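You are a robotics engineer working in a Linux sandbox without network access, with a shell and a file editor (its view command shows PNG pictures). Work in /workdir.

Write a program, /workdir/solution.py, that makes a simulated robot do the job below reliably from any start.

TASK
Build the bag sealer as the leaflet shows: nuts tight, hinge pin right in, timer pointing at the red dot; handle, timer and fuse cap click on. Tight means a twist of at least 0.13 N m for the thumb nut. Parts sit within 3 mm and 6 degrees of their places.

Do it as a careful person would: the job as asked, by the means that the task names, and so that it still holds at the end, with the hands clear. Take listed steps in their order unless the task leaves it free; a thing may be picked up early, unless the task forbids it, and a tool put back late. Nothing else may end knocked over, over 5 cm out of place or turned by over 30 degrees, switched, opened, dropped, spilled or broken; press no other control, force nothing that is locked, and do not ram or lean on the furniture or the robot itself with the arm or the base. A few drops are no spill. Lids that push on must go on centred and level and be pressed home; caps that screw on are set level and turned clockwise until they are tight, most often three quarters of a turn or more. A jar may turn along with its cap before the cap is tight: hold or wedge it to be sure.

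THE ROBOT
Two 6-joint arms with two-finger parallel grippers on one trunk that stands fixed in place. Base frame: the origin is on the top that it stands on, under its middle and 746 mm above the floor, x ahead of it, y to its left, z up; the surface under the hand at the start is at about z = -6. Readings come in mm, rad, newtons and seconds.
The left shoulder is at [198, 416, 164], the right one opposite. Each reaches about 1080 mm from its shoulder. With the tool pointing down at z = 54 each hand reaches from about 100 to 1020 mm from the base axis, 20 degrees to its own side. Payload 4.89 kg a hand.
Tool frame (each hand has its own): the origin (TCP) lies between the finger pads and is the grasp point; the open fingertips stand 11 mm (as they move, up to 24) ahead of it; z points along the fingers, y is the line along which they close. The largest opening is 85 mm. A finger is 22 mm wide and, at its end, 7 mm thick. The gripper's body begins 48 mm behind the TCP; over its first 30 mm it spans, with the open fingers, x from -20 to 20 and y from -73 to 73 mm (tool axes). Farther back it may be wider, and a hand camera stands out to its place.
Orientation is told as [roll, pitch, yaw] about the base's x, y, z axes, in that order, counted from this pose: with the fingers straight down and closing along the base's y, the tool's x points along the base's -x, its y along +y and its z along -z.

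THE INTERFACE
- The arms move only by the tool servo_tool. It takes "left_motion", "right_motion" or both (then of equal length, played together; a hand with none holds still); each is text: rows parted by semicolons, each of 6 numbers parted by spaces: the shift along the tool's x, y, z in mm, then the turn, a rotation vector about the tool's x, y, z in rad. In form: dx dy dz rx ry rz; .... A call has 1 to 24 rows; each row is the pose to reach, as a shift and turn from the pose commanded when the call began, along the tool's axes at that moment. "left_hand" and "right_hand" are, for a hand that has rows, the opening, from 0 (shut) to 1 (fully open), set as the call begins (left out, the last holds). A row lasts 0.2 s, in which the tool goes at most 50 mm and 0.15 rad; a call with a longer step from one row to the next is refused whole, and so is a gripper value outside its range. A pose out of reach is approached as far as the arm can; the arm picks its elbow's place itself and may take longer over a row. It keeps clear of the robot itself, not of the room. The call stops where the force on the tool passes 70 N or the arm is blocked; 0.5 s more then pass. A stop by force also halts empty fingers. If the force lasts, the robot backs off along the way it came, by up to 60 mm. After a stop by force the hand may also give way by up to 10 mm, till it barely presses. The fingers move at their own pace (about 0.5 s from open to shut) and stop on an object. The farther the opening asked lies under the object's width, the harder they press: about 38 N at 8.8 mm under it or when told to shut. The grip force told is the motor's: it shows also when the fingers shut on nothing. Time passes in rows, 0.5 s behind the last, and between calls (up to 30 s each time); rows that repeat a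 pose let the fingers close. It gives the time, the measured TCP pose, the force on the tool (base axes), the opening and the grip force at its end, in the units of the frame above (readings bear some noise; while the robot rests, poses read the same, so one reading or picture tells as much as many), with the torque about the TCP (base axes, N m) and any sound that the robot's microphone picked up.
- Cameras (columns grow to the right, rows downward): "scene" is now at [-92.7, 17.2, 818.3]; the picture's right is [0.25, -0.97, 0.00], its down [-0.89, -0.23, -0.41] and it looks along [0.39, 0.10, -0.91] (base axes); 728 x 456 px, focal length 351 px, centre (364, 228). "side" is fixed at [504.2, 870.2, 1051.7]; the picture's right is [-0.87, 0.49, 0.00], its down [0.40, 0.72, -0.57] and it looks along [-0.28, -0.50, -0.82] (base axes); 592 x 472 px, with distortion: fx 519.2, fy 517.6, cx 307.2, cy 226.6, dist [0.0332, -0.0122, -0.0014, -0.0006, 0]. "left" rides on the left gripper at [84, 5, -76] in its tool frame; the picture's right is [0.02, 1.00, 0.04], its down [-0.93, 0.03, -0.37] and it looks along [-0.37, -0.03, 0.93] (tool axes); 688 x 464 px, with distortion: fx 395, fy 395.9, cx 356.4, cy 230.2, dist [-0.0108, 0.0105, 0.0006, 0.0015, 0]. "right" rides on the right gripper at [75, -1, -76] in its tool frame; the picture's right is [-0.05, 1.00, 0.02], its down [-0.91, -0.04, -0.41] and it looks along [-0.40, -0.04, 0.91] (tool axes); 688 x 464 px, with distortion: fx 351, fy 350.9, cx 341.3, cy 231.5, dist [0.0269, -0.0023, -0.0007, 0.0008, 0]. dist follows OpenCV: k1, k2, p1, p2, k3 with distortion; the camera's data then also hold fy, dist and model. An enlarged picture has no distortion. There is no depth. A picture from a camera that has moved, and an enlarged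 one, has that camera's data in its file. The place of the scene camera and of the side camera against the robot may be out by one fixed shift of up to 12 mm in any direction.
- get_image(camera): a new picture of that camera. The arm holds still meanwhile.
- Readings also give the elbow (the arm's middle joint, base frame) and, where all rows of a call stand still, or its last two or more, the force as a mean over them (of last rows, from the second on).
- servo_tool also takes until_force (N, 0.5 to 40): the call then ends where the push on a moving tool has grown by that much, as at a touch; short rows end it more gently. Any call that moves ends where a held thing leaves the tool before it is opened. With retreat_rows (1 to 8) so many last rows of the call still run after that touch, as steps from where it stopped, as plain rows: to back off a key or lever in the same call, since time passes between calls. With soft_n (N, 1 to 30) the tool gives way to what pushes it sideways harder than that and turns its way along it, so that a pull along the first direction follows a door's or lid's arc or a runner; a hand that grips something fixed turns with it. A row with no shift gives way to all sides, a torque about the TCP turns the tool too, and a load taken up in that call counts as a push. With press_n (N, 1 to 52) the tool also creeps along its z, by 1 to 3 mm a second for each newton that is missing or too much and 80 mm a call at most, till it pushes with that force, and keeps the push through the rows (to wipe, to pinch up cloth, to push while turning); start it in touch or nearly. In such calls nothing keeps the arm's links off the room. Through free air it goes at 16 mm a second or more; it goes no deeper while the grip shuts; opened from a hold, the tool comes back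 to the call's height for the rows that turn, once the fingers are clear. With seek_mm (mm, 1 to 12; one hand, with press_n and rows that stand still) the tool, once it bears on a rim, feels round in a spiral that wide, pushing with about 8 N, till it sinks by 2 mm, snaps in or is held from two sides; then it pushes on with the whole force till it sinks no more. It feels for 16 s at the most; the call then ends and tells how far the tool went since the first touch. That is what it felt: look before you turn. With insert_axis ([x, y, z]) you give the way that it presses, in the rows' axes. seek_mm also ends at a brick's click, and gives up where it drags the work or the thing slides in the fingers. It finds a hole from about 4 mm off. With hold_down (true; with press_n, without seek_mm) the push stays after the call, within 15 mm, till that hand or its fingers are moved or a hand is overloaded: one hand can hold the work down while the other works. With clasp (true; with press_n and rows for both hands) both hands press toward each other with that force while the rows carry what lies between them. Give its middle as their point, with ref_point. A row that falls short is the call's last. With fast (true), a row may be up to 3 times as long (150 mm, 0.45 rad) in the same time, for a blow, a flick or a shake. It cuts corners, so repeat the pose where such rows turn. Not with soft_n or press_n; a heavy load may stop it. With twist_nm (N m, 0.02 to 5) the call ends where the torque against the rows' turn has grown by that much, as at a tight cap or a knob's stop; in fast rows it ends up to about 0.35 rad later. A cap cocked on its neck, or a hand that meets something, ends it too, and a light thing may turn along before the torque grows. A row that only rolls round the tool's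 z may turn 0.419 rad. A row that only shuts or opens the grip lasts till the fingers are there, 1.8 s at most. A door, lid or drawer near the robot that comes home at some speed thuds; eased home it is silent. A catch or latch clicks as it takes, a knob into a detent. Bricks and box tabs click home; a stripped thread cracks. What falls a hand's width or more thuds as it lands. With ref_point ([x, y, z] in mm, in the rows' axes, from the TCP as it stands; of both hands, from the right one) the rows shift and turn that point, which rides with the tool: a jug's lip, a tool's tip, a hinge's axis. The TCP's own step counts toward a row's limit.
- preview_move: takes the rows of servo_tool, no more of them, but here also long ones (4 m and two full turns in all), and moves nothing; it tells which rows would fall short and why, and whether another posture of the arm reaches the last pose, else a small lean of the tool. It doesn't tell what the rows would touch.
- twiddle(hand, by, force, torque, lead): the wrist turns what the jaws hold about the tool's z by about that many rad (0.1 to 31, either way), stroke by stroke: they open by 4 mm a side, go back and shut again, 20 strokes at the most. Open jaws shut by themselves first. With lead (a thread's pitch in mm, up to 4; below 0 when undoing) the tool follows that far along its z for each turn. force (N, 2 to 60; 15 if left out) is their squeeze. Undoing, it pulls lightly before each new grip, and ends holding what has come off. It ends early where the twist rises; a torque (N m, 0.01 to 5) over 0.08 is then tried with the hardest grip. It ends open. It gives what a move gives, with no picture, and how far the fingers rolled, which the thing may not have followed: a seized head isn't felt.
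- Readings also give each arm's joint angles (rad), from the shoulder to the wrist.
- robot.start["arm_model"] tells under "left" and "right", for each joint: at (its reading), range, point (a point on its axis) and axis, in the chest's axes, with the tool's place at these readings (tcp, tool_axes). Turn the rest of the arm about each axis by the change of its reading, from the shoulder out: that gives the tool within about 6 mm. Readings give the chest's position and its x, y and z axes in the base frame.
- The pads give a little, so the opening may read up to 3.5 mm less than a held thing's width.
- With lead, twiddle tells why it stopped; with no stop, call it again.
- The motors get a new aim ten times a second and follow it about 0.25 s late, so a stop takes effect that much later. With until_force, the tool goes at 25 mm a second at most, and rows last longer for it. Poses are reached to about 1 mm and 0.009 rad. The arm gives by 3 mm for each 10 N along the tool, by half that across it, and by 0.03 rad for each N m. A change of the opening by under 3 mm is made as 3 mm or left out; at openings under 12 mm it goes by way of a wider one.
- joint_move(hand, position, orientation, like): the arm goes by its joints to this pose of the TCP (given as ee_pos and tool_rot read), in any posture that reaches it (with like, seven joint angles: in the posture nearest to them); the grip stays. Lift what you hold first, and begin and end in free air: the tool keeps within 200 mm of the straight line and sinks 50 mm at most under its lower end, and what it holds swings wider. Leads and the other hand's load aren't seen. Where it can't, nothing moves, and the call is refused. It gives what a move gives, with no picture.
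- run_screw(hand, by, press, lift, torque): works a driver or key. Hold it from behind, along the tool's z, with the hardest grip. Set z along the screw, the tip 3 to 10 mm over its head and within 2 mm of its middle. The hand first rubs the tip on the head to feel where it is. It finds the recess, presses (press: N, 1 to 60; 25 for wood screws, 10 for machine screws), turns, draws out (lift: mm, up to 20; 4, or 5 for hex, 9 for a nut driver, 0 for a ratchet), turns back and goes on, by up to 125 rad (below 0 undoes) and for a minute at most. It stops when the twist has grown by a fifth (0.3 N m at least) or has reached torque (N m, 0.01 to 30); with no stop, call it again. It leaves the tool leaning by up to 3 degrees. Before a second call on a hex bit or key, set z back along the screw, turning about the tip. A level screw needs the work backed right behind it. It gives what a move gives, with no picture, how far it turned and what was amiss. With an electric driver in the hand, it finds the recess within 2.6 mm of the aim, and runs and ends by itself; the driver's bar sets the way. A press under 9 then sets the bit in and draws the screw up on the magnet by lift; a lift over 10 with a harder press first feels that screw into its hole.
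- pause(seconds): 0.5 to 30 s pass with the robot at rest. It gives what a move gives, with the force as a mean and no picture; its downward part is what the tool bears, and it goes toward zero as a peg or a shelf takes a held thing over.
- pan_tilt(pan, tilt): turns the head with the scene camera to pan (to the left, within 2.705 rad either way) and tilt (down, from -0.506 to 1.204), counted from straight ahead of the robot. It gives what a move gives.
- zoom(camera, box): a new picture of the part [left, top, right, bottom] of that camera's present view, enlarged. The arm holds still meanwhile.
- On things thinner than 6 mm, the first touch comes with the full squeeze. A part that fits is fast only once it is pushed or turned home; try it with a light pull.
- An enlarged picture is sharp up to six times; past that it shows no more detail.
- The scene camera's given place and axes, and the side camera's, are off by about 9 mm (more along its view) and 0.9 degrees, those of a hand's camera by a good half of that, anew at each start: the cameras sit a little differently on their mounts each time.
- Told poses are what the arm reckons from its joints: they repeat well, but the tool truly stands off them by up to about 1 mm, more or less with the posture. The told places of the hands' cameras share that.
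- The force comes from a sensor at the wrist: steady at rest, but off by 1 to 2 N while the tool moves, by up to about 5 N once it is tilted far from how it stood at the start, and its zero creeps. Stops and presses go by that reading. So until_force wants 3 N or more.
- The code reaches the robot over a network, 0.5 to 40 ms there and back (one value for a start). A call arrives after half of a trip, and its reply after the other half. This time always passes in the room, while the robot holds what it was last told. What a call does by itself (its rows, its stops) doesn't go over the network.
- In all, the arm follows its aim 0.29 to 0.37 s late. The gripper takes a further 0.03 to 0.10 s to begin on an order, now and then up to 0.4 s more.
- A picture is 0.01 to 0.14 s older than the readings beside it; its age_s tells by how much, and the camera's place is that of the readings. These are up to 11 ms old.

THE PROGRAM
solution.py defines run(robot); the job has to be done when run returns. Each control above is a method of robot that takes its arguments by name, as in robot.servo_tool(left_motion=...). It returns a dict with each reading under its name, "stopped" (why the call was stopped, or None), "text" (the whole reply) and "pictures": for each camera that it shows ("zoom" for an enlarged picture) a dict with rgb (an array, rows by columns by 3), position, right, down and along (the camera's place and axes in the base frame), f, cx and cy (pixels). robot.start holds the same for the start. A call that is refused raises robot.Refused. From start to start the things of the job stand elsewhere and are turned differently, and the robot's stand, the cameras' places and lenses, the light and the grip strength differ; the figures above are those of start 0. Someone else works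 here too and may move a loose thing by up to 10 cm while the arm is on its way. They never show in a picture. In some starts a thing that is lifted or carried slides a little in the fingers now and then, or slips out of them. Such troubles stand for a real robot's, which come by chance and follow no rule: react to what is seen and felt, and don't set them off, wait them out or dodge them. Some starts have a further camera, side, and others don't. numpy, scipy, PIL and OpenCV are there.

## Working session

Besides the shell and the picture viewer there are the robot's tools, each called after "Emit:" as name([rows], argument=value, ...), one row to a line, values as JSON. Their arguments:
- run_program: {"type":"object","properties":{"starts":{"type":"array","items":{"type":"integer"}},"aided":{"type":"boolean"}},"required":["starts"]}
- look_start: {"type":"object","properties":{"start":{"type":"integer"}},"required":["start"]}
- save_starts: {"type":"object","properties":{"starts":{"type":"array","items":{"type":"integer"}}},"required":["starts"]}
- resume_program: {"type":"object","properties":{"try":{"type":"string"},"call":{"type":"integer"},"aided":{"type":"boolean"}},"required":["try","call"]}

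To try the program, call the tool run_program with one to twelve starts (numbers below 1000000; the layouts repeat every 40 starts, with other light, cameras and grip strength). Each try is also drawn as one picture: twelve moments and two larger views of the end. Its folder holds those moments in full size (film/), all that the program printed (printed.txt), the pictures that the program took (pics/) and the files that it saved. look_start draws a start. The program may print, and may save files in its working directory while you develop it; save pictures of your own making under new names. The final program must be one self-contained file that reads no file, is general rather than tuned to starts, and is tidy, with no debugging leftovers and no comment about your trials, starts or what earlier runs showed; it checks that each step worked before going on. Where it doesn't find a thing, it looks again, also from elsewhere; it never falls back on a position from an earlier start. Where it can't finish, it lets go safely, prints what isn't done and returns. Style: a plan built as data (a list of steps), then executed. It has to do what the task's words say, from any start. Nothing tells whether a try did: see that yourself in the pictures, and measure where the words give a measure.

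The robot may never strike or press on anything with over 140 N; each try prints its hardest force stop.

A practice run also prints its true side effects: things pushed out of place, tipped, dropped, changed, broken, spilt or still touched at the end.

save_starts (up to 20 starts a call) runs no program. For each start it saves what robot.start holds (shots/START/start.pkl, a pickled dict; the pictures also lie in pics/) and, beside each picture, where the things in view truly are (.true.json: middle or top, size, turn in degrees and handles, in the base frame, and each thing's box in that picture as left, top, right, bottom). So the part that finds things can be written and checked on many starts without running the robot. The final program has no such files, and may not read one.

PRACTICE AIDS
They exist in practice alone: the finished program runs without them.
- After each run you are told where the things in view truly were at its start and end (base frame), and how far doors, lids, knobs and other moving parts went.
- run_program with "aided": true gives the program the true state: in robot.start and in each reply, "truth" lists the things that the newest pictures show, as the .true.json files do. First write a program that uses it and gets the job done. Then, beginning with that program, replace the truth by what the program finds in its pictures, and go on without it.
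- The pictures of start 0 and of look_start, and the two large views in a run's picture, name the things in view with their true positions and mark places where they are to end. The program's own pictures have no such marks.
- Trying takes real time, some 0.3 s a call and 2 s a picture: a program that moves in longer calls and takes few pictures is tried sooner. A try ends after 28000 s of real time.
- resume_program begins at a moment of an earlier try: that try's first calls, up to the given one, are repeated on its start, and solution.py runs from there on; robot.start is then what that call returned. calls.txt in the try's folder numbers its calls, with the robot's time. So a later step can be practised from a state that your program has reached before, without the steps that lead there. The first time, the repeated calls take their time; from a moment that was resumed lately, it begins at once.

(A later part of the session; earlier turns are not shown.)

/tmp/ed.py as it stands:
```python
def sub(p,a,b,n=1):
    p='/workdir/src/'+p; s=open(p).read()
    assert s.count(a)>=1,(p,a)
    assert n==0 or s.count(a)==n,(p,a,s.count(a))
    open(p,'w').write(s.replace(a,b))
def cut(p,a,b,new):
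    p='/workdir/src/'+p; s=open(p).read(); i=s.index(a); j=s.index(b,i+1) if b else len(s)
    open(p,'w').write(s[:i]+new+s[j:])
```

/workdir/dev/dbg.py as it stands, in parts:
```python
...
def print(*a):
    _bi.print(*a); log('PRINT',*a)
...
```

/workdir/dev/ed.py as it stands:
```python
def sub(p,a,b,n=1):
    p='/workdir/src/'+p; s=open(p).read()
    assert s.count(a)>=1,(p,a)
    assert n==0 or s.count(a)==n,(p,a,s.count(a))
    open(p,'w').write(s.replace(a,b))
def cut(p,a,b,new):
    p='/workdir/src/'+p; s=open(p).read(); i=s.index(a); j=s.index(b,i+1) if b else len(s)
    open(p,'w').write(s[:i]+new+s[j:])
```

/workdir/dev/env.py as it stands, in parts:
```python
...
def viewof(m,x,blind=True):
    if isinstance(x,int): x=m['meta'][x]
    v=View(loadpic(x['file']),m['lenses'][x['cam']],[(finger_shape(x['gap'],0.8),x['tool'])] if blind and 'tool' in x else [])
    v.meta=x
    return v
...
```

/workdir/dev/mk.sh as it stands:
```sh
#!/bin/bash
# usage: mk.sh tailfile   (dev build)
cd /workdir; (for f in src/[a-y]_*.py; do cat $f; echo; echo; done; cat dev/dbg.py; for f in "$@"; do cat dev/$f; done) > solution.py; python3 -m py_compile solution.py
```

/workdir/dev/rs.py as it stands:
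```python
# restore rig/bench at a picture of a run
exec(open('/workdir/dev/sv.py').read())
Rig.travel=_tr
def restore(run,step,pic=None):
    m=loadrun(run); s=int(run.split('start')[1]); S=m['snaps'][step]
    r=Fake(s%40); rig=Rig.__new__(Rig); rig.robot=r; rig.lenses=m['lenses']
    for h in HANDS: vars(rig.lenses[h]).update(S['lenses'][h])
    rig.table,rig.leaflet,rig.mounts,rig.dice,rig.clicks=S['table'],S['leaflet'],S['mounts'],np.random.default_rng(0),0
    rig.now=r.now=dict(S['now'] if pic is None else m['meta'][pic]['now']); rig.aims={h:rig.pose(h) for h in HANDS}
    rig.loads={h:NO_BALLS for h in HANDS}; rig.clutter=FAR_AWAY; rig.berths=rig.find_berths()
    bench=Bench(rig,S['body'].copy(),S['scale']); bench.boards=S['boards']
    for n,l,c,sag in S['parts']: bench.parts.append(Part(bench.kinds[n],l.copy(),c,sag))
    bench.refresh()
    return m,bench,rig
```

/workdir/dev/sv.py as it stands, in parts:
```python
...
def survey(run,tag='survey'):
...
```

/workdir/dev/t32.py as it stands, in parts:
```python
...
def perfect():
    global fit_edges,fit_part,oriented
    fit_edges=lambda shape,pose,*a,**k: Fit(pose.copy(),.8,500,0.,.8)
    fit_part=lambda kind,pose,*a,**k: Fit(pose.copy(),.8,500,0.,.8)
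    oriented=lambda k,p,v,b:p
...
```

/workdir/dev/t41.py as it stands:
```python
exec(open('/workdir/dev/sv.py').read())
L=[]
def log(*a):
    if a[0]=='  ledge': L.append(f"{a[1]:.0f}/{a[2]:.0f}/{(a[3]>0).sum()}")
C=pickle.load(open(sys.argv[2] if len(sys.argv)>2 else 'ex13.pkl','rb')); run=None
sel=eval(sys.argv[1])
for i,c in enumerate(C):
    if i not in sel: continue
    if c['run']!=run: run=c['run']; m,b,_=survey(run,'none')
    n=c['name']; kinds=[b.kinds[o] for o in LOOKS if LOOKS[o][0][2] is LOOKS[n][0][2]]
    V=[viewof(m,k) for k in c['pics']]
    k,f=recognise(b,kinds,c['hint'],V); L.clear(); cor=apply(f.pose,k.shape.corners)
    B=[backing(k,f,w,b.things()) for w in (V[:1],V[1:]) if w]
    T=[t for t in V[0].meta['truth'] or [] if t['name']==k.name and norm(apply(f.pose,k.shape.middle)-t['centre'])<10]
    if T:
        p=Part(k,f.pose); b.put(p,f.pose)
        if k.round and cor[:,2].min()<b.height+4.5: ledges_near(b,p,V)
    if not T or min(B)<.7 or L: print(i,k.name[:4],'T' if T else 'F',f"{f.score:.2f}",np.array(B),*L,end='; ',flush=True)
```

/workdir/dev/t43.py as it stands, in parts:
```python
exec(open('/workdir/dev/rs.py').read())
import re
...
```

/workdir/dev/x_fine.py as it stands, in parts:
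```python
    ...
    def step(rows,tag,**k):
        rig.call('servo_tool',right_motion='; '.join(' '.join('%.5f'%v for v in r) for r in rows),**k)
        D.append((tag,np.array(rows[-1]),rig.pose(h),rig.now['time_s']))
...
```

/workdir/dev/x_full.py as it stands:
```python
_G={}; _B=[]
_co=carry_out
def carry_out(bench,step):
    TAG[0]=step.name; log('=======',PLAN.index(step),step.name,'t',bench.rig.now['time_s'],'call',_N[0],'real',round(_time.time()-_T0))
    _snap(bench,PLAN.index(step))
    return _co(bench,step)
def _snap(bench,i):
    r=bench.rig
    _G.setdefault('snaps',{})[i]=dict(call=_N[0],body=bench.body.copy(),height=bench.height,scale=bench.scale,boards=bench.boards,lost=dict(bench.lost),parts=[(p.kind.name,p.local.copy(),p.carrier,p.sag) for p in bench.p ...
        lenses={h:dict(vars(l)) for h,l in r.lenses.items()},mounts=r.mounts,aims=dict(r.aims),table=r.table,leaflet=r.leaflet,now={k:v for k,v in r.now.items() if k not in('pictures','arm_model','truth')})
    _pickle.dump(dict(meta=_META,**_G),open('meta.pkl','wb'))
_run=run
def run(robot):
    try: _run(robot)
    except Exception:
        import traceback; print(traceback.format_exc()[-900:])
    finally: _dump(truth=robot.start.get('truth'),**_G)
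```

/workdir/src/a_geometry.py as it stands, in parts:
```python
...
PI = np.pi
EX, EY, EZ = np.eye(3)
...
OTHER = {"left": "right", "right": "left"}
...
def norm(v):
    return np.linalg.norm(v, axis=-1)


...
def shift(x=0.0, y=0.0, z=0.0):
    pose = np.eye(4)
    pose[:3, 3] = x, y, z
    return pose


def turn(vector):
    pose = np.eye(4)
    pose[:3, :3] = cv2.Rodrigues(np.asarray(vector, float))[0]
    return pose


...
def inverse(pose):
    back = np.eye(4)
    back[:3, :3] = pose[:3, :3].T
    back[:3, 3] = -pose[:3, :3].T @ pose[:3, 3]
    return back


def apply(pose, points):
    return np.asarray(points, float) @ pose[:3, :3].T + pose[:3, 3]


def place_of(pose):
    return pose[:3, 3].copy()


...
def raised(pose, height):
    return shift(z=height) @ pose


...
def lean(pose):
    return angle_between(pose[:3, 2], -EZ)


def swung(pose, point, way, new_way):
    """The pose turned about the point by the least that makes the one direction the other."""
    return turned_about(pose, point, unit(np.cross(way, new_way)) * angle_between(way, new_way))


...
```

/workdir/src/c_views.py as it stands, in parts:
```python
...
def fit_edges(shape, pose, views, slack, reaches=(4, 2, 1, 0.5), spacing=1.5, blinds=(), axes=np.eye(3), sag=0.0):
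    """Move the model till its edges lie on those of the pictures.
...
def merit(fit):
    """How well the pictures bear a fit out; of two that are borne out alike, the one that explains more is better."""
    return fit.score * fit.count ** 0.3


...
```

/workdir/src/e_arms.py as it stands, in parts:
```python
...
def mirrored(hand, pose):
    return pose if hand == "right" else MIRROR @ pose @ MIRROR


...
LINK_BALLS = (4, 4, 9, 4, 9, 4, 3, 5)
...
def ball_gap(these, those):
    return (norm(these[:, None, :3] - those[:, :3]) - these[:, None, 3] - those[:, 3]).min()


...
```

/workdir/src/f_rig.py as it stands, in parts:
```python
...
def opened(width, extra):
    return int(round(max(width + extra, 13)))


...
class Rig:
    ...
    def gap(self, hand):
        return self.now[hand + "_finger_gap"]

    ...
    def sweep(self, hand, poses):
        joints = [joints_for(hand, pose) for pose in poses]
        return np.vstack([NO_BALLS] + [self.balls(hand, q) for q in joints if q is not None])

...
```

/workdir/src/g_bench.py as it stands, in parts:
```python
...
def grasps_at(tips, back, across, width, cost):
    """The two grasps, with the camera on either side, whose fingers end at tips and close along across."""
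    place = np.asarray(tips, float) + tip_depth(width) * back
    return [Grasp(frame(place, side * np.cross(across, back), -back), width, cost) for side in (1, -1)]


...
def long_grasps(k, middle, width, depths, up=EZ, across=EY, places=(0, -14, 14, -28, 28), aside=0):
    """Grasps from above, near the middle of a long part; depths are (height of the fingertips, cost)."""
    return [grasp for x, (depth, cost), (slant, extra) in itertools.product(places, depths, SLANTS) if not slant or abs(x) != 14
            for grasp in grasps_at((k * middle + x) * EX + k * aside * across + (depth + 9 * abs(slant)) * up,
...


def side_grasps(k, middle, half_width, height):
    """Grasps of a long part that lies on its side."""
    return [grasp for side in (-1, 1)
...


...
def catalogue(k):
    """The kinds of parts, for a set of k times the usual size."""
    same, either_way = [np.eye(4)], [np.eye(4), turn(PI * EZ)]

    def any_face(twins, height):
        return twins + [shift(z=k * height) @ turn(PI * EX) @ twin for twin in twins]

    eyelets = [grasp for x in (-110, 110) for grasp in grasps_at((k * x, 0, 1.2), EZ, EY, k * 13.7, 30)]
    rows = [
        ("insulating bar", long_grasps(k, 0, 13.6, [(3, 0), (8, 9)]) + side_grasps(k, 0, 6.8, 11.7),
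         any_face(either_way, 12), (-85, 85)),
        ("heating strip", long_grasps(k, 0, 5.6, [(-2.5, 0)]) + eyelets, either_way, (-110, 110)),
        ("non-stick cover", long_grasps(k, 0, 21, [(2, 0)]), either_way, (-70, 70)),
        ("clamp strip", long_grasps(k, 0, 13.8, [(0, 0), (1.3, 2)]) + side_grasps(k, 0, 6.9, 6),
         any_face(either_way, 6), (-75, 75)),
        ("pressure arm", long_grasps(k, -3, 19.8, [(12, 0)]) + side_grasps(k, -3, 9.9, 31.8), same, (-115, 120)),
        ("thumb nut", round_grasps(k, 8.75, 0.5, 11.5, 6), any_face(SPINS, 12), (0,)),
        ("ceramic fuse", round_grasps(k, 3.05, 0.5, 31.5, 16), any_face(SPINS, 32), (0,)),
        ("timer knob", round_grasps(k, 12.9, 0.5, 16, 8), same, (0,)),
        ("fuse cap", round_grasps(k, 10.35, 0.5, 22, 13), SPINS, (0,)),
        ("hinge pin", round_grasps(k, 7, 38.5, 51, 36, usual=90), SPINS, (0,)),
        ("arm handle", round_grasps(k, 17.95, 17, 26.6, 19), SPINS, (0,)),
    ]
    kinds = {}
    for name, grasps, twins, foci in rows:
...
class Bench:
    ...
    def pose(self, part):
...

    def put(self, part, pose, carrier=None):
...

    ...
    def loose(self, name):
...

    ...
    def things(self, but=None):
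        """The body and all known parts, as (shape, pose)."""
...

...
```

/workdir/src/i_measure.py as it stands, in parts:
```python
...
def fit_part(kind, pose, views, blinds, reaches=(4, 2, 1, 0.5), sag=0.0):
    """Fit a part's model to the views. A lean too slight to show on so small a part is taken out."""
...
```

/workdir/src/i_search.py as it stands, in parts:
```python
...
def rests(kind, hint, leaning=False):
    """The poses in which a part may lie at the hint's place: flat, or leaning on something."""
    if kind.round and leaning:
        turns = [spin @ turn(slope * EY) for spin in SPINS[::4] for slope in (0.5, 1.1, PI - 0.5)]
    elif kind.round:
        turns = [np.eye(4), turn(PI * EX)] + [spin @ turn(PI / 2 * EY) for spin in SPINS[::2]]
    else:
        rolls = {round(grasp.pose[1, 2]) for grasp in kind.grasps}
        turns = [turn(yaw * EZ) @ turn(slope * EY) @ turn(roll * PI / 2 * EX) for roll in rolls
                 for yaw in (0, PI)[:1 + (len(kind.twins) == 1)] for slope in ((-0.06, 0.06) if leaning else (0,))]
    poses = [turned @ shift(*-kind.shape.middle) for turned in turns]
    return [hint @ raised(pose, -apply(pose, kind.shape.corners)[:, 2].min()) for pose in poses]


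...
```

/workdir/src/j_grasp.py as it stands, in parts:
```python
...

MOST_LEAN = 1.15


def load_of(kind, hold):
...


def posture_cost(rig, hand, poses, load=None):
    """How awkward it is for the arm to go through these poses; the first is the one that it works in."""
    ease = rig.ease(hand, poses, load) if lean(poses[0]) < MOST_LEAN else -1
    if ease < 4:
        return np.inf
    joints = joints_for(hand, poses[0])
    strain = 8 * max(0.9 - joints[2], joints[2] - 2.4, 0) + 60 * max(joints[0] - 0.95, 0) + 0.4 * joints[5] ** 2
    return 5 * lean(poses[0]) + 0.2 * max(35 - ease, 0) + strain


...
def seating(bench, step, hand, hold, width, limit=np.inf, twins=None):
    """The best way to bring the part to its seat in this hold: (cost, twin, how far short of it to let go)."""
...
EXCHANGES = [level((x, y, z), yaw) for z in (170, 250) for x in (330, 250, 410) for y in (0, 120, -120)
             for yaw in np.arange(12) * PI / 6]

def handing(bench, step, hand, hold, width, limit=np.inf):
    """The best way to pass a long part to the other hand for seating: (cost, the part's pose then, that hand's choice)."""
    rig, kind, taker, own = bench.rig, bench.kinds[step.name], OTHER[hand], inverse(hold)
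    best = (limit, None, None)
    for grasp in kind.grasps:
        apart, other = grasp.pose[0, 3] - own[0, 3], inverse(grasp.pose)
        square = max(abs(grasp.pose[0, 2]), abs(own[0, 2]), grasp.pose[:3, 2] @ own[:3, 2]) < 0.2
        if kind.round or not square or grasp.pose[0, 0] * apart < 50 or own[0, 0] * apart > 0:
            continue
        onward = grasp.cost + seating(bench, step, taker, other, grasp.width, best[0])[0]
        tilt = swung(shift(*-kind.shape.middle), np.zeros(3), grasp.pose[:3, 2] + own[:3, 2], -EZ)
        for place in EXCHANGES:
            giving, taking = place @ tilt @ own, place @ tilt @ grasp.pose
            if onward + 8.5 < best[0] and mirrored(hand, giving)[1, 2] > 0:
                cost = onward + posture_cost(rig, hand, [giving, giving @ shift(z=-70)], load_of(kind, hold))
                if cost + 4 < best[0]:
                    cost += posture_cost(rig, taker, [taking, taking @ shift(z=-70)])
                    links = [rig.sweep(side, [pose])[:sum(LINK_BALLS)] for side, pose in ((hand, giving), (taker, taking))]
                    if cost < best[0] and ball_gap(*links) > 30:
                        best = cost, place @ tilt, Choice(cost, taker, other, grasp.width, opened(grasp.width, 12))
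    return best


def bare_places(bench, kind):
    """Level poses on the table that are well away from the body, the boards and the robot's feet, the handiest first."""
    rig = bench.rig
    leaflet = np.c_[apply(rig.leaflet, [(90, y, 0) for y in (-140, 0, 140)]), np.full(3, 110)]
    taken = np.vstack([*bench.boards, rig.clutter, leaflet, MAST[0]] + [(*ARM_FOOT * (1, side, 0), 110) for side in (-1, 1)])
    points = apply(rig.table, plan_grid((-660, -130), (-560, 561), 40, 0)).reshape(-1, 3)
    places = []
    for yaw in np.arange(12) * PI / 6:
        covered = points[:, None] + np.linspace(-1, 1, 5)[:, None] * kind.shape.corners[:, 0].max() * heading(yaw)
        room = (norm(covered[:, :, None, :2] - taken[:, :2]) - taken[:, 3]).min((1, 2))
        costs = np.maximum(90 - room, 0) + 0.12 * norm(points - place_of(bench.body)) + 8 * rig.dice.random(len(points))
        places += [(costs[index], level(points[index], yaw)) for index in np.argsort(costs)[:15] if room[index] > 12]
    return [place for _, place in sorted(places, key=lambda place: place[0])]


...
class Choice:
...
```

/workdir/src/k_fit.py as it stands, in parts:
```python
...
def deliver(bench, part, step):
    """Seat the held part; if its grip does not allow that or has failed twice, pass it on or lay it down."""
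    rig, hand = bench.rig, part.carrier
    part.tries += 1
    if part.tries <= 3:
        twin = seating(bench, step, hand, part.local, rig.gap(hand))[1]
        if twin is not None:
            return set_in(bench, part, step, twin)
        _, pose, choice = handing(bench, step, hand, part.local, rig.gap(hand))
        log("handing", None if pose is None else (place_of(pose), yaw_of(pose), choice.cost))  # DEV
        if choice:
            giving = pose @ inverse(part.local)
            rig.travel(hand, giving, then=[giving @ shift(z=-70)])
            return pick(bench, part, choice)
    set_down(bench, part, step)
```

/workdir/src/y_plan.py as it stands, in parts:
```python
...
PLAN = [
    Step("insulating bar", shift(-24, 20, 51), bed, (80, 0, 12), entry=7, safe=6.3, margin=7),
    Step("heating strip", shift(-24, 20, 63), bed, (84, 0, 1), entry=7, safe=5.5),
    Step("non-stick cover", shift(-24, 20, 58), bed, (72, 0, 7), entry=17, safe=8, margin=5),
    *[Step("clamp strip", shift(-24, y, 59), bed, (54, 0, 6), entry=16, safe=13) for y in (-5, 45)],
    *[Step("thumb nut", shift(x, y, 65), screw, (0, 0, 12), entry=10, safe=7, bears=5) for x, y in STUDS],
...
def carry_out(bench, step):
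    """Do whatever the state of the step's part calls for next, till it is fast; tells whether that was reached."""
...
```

```bash
cd /workdir/dev && cat > t46.py <<'E'
exec(open('/workdir/dev/sv.py').read())
C=pickle.load(open('ex13.pkl','rb')); run=None
for i,c in enumerate(C):
    if c['name']!='heating strip' or len(c['pics'])<2: continue
    if c['run']!=run: run=c['run']; m,b,_=survey(run,'none')
    k=b.kinds[c['name']]; V=[viewof(m,j) for j in c['pics']]; out=[]
    for roll in (0,2,1):
        P=turn(roll*PI/2*EX)@shift(*-k.shape.middle); P=c['hint']@raised(P,-apply(P,k.shape.corners)[:,2].min())
        f=fit_edges(k.shape,P,V,(6,6,6,.03,.03,.2),(7,5,3,2,1),2,b.things()); f=fit_part(k,f.pose,V,b.things(),(2,1,.5))
        out.append(f"{f.score:.2f}/{merit(f):.2f}")
    print(run,*out)
E
python3 t46.py
```

```text
013_start11 0.68/6.20 0.63/5.70 0.43/3.85
013_start130 0.75/6.87 0.70/6.36 0.37/3.16
013_start145 0.62/5.40 0.58/4.96 0.44/3.74
013_start24 0.66/5.99 0.63/5.63 0.25/2.15
013_start28 0.67/6.10 0.61/5.46 0.29/2.42
013_start3 0.71/6.42 0.66/5.93 0.43/3.69
013_start6 0.69/6.15 0.62/5.45 0.47/4.06
013_start7 0.71/6.45 0.66/5.91 0.48/4.24
```

```bash
cd /workdir && python3 - <<'E'
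import sys; sys.path.insert(0,'/workdir/dev')
from ed import *
sub('j_grasp.py','''def posture_cost(rig, hand, poses, load=None):''','''def posture_cost(rig, hand, poses, load=None, most_lean=MOST_LEAN):''')
sub('j_grasp.py','''if lean(poses[0]) < MOST_LEAN else -1''','''if lean(poses[0]) < most_lean else -1''')
sub('j_grasp.py','''grasp.pose[:3, 2] + own[:3, 2], -EZ)
        for place in EXCHANGES:
''','''grasp.pose[:3, 2] + own[:3, 2] + side * EY, -EZ)
                 for side in ((0.3, -0.3) if grasp.pose[:3, 2] @ own[:3, 2] < -0.9 else (0,))]
        for tilt, place in itertools.product(tilts, EXCHANGES):
''')
sub('j_grasp.py','''        tilt = swung(''','''        tilts = [swung(''')
sub('j_grasp.py','''[giving, giving @ shift(z=-70)], load_of(kind, hold))''','''[giving, giving @ shift(z=-70)], load_of(kind, hold), 1.7)''')
sub('j_grasp.py','''[taking, taking @ shift(z=-70)])''','''[taking, taking @ shift(z=-70)], most_lean=1.7)''')
sub('g_bench.py','''    eyelets = [grasp for x in (-110, 110) for grasp in grasps_at((k * x, 0, 1.2), EZ, EY, k * 13.7, 30)]
''','''    strip = long_grasps(k, 0, 5.6, [(-2.5, 0)]) + long_grasps(k, 0, 5.6, [(-3.3, 0)], -EZ, places=(-28, 28))
    for x in (-110 * k, 110 * k):
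        strip += grasps_at((x, 0, 1.2), EZ, EY, k * 13.7, 30)
        strip += [grasp for side in (-1, 1) for grasp in grasps_at((x, -4 * side, 2.5), side * EY, EZ, k * 4.6, 0)]
''')
sub('g_bench.py','long_grasps(k, 0, 5.6, [(-2.5, 0)]) + eyelets,','strip,')
sub('i_search.py','rolls = {round(grasp.pose[1, 2]) for grasp in kind.grasps}','rolls = {round(2 / PI * np.arctan2(grasp.pose[1, 2], -grasp.pose[2, 2])) % 4 for grasp in kind.grasps}')
E
grep -n "def swung" -A8 src/a_geometry.py; cd dev; sed -n '1,/^for run in/p' t32.py | sed '$d' > kin.py; cat > t47.py <<'E'
exec(open('/workdir/dev/kin.py').read()); exec(open('/workdir/dev/rs.py').read().split('\n',3)[3])
perfect()
for run in sys.argv[1:]:
  for roll in (2,1):
    m,bench,rig=restore(run,1); p=bench.loose('heating strip')[0]; k=p.kind
    P=turn(roll*PI/2*EX)@shift(*-k.shape.middle); P=bare_places(bench,k)[3]@raised(P,-apply(P,k.shape.corners)[:,2].min()); bench.put(p,P)
    t0=time.time(); print(run,roll,carry_out(bench,PLAN[1]),round(time.time()-t0),round(rig.robot.t))
E
V=1 timeout 500 python3 -u t47.py 015_start214 015_start237 2>&1 | cut -c1-170 | tail -40
```

```text
124:def swung(pose, point, way, new_way):
125-    """The pose turned about the point by the least that makes the one direction the other."""
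126-    return turned_about(pose, point, unit(np.cross(way, new_way)) * angle_between(way, new_way))
127-
128-
129-DOWN = np.diag([-1.0, 1.0, -1.0, 1.0])
130-
131-
132-def tool_pose(place, yaw=0.0, pitch=0.0, roll=0.0):
1 choice heating strip 500.0 None 0 None
2 choice heating strip 86.91644071679713 left 14 (array([-28. ,   0. ,   3.3]), array([0., 0., 1.]))
3 handing (array([411.22, 122.11, 250.  ]), 2.6180090732363688, np.float64(56.429783865760605))
heating strip: the arms are in each other's way
21 handing (array([411.22, 122.11, 250.  ]), 2.6180090732363688, np.float64(56.429783865760605))
heating strip: the arms are in each other's way
62 handing (array([411.22, 122.11, 250.  ]), 2.6180090732363688, np.float64(56.429783865760605))
heating strip: the arms are in each other's way
86 handing down [ 161.2  -206.03    0.84] [ 0.  0. -1.]
86 choice heating strip 500.0 None 0 None
87 choice heating strip 80.24055469225226 left 14 (array([-28. ,   0. ,   3.3]), array([0., 0., 1.]))
87 handing (array([411.22, 122.11, 250.  ]), 2.6180090732363674, np.float64(56.4297838657632))
015_start214 2 True 87 95
89 choice heating strip 500.0 None 0 None
89 choice heating strip 31.10980006612447 left 13 (array([-107.31,   -4.  ,    2.5 ]), array([ 0., -1.,  0.]))
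90 handing (array([ 331.72, -120.  ,  248.28]), -1.5707948480829967, np.float64(12.60350299495213))
015_start214 1 True 3 60
93 choice heating strip 500.0 None 0 None
94 choice heating strip 66.39335061462728 left 14 (array([-28. ,   0. ,   3.3]), array([0., 0., 1.]))
94 handing (array([411.22, 122.11, 250.  ]), -0.5235990982911551, np.float64(56.300675828333084))
015_start237 2 True 2 58
96 choice heating strip 500.0 None 0 None
96 choice heating strip 13.25177617086839 left 13 (array([-107.02,   -4.  ,    2.5 ]), array([ 0., -1.,  0.]))
97 handing (array([411.49, 120.86, 248.28]), -1.0471973937357524, np.float64(12.315321440975485))
015_start237 1 True 2 49
```

```bash
cd /workdir && python3 - <<'E'
import sys; sys.path.insert(0,'/workdir/dev')
from ed import *
cut('j_grasp.py','def handing(','def bare_places','''def handing(bench, step, hand, hold, width, limit=np.inf):
    """The best way to pass a long part to the other hand for seating: (cost, the part's pose then, that hand's choice).

    Where the hand stands now is left out, so that an exchange that has failed is tried in another place.
    """
    rig, kind, taker, own = bench.rig, bench.kinds[step.name], OTHER[hand], inverse(hold)
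    best, load, here = (limit, None, None), load_of(kind, hold), place_of(rig.pose(hand))
    for grasp in kind.grasps:
        apart, other, alike = grasp.pose[0, 3] - own[0, 3], inverse(grasp.pose), grasp.pose[:3, 2] @ own[:3, 2]
        square = max(abs(grasp.pose[0, 2]), abs(own[0, 2]), alike) < 0.2
        if kind.round or not square or grasp.pose[0, 0] * apart < 50 or own[0, 0] * apart > 0:
            continue
        onward = grasp.cost + seating(bench, step, taker, other, grasp.width, best[0])[0]
        tilts = [swung(shift(*-kind.shape.middle), np.zeros(3), grasp.pose[:3, 2] + own[:3, 2] + side * EY, -EZ)
                 for side in ((0.3, -0.3) if alike < -0.9 else (0,))]
        for pose in (place @ tilt for tilt in tilts for place in EXCHANGES):
            giving, taking = pose @ own, pose @ grasp.pose
            if onward + 8.5 < best[0] and mirrored(hand, giving)[1, 2] > 0 and norm(place_of(giving) - here) > 8:
                cost = onward + posture_cost(rig, hand, [giving, giving @ shift(z=-70)], load, LEVEL_LEAN)
                if cost + 4 < best[0]:
                    cost += posture_cost(rig, taker, [taking, taking @ shift(z=-70)], None, LEVEL_LEAN)
                    links = [rig.sweep(side, [tool])[:sum(LINK_BALLS)] for side, tool in ((hand, giving), (taker, taking))]
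                    if cost < best[0] and ball_gap(*links) > 30:
                        best = cost, pose, Choice(cost, taker, other, grasp.width, opened(grasp.width, 12))
    return best


''')
sub('j_grasp.py','MOST_LEAN = 1.15\n','MOST_LEAN, LEVEL_LEAN = 1.15, 1.7       # of the tool: at work, and in free air\n')
sub('g_bench.py','''        ("pressure arm", long_grasps(k, -3, 19.8, [(12, 0)]) + side_grasps(k, -3, 9.9, 31.8), same, (-115, 120)),''',
'''        ("pressure arm", long_grasps(k, -3, 19.8, [(12, 0)]) + side_grasps(k, -3, 9.9, 31.8)
         + long_grasps(k, -3, 19.8, [(-24, 0)], -EZ, places=(-28, 28)), same, (-115, 120)),''')
E
cd dev; (V=1 timeout 500 python3 -u t47.py 015_start214 2>&1 | cut -c1-170 | grep -v choice | tail > /tmp/a.txt & timeout 560 python3 -u t32.py 0 1 012_start132 011_start11 > /tmp/b.txt 2>&1; wait); cat /tmp/a.txt /tmp/b.txt; timeout 400 python3 t41.py 'range(0,200,3)'; ./mk.sh x_full.py
```

```text
heating strip: the arms are in each other's way
20 handing (array([411.22, 122.11, 250.  ]), 2.6180090732363688, np.float64(56.429783865760605))
heating strip: the arms are in each other's way
60 handing (array([411.22, 122.11, 250.  ]), 2.6180090732363688, np.float64(56.429783865760605))
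heating strip: the arms are in each other's way
84 handing down [ 161.2  -206.03    0.84] [ 0.  0. -1.]
85 handing (array([411.22, 122.11, 250.  ]), 2.6180090732363674, np.float64(56.4297838657632))
015_start214 2 True 86 95
88 handing (array([ 331.72, -120.  ,  248.28]), -1.5707948480829967, np.float64(12.60350299495213))
015_start214 1 True 3 60
012_start132 ok:0/21 ok:0/34 ok:1/47 ok:0/27 ok:0/26 ok:2/27 ok:2/27 ok:3/42 ok:10/55 ok:4/32 ok:4/43 ok:1/38 ok:2/63 ok:1/43 ok:1/39
011_start11 ok:0/30 ok:0/22 ok:2/56 ok:1/33 ok:1/37 ok:1/33 ok:2/28 ok:1/27 ok:1/33 ok:2/30 ok:1/38 ok:1/32 ok:1/60 ok:2/53 ok:1/45
18 clam T 0.80 [0.63 0.95]; 33 clam T 0.78 [0.65 0.94]; 45 pres T 0.73 [0.68 0.77]; 66 fuse T 0.69 [0.65 0.74]; 72 thum T 0.77 [0.79 0.79] 348/16/3; 75 pres T 0.78 [0.67 0.85]; 81 fuse T 0.89 [0.92 0.86] 252/28/3; 90 pres T 0.79 [0.64 0.89]; 93 insu T 0.73 [0.67 0.78]; 96 fuse T 0.85 [0.88 0.91] 15/20/3; 99 time F 0.17 [0.17]; 108 time F 0.32 [0.54 0.16]; 111 time T 0.76 [0.77 0.81] 294/14/2 351/15/1 90/20/1; 114 time F 0.40 [0.41]; 117 clam T 0.82 [0.65 0.94]; 120 non- T 0.66 [0.78 0.64]; 
```

```bash
cd /workdir && python3 - <<'E'
import sys; sys.path.insert(0,'/workdir/dev')
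from ed import *
sub('j_grasp.py','''def handing(bench, step, hand, hold, width, limit=np.inf):
    """The best way to pass a long part to the other hand for seating: (cost, the part's pose then, that hand's choice).

    Where the hand stands now is left out, so that an exchange that has failed is tried in another place.
    """''','''def handing(bench, step, hand, hold, width, limit=np.inf, places=EXCHANGES):
    """The best way to pass a long part to the other hand for seating: (cost, the part's pose then, that hand's choice)."""''')
sub('j_grasp.py','best, load, here = (limit, None, None), load_of(kind, hold), place_of(rig.pose(hand))','best, load = (limit, None, None), load_of(kind, hold)')
sub('j_grasp.py','for tilt in tilts for place in EXCHANGES','for tilt in tilts for place in places')
sub('j_grasp.py',' and norm(place_of(giving) - here) > 8:',':')
sub('k_fit.py','''        _, pose, choice = handing(bench, step, hand, part.local, rig.gap(hand))''','''        places = [place for place in EXCHANGES if rig.dice.random() * part.tries < 1]
        _, pose, choice = handing(bench, step, hand, part.local, rig.gap(hand), places=places)''')
E
cd dev; V=1 timeout 500 python3 -u t47.py 015_start214 2>&1 | cut -c1-170 | grep -v choice | tail; ./mk.sh x_full.py
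```

```text
3 handing (array([411.22, 122.11, 250.  ]), 2.6180090732363688, np.float64(56.429783865760605))
heating strip: the arms are in each other's way
21 handing (array([411.22, 122.11, 250.  ]), 2.6180090732363688, np.float64(56.429783865760605))
015_start214 2 True 30 71
33 handing (array([ 331.72, -120.  ,  248.28]), -1.5707948480829967, np.float64(12.60350299495213))
015_start214 1 True 3 60
```

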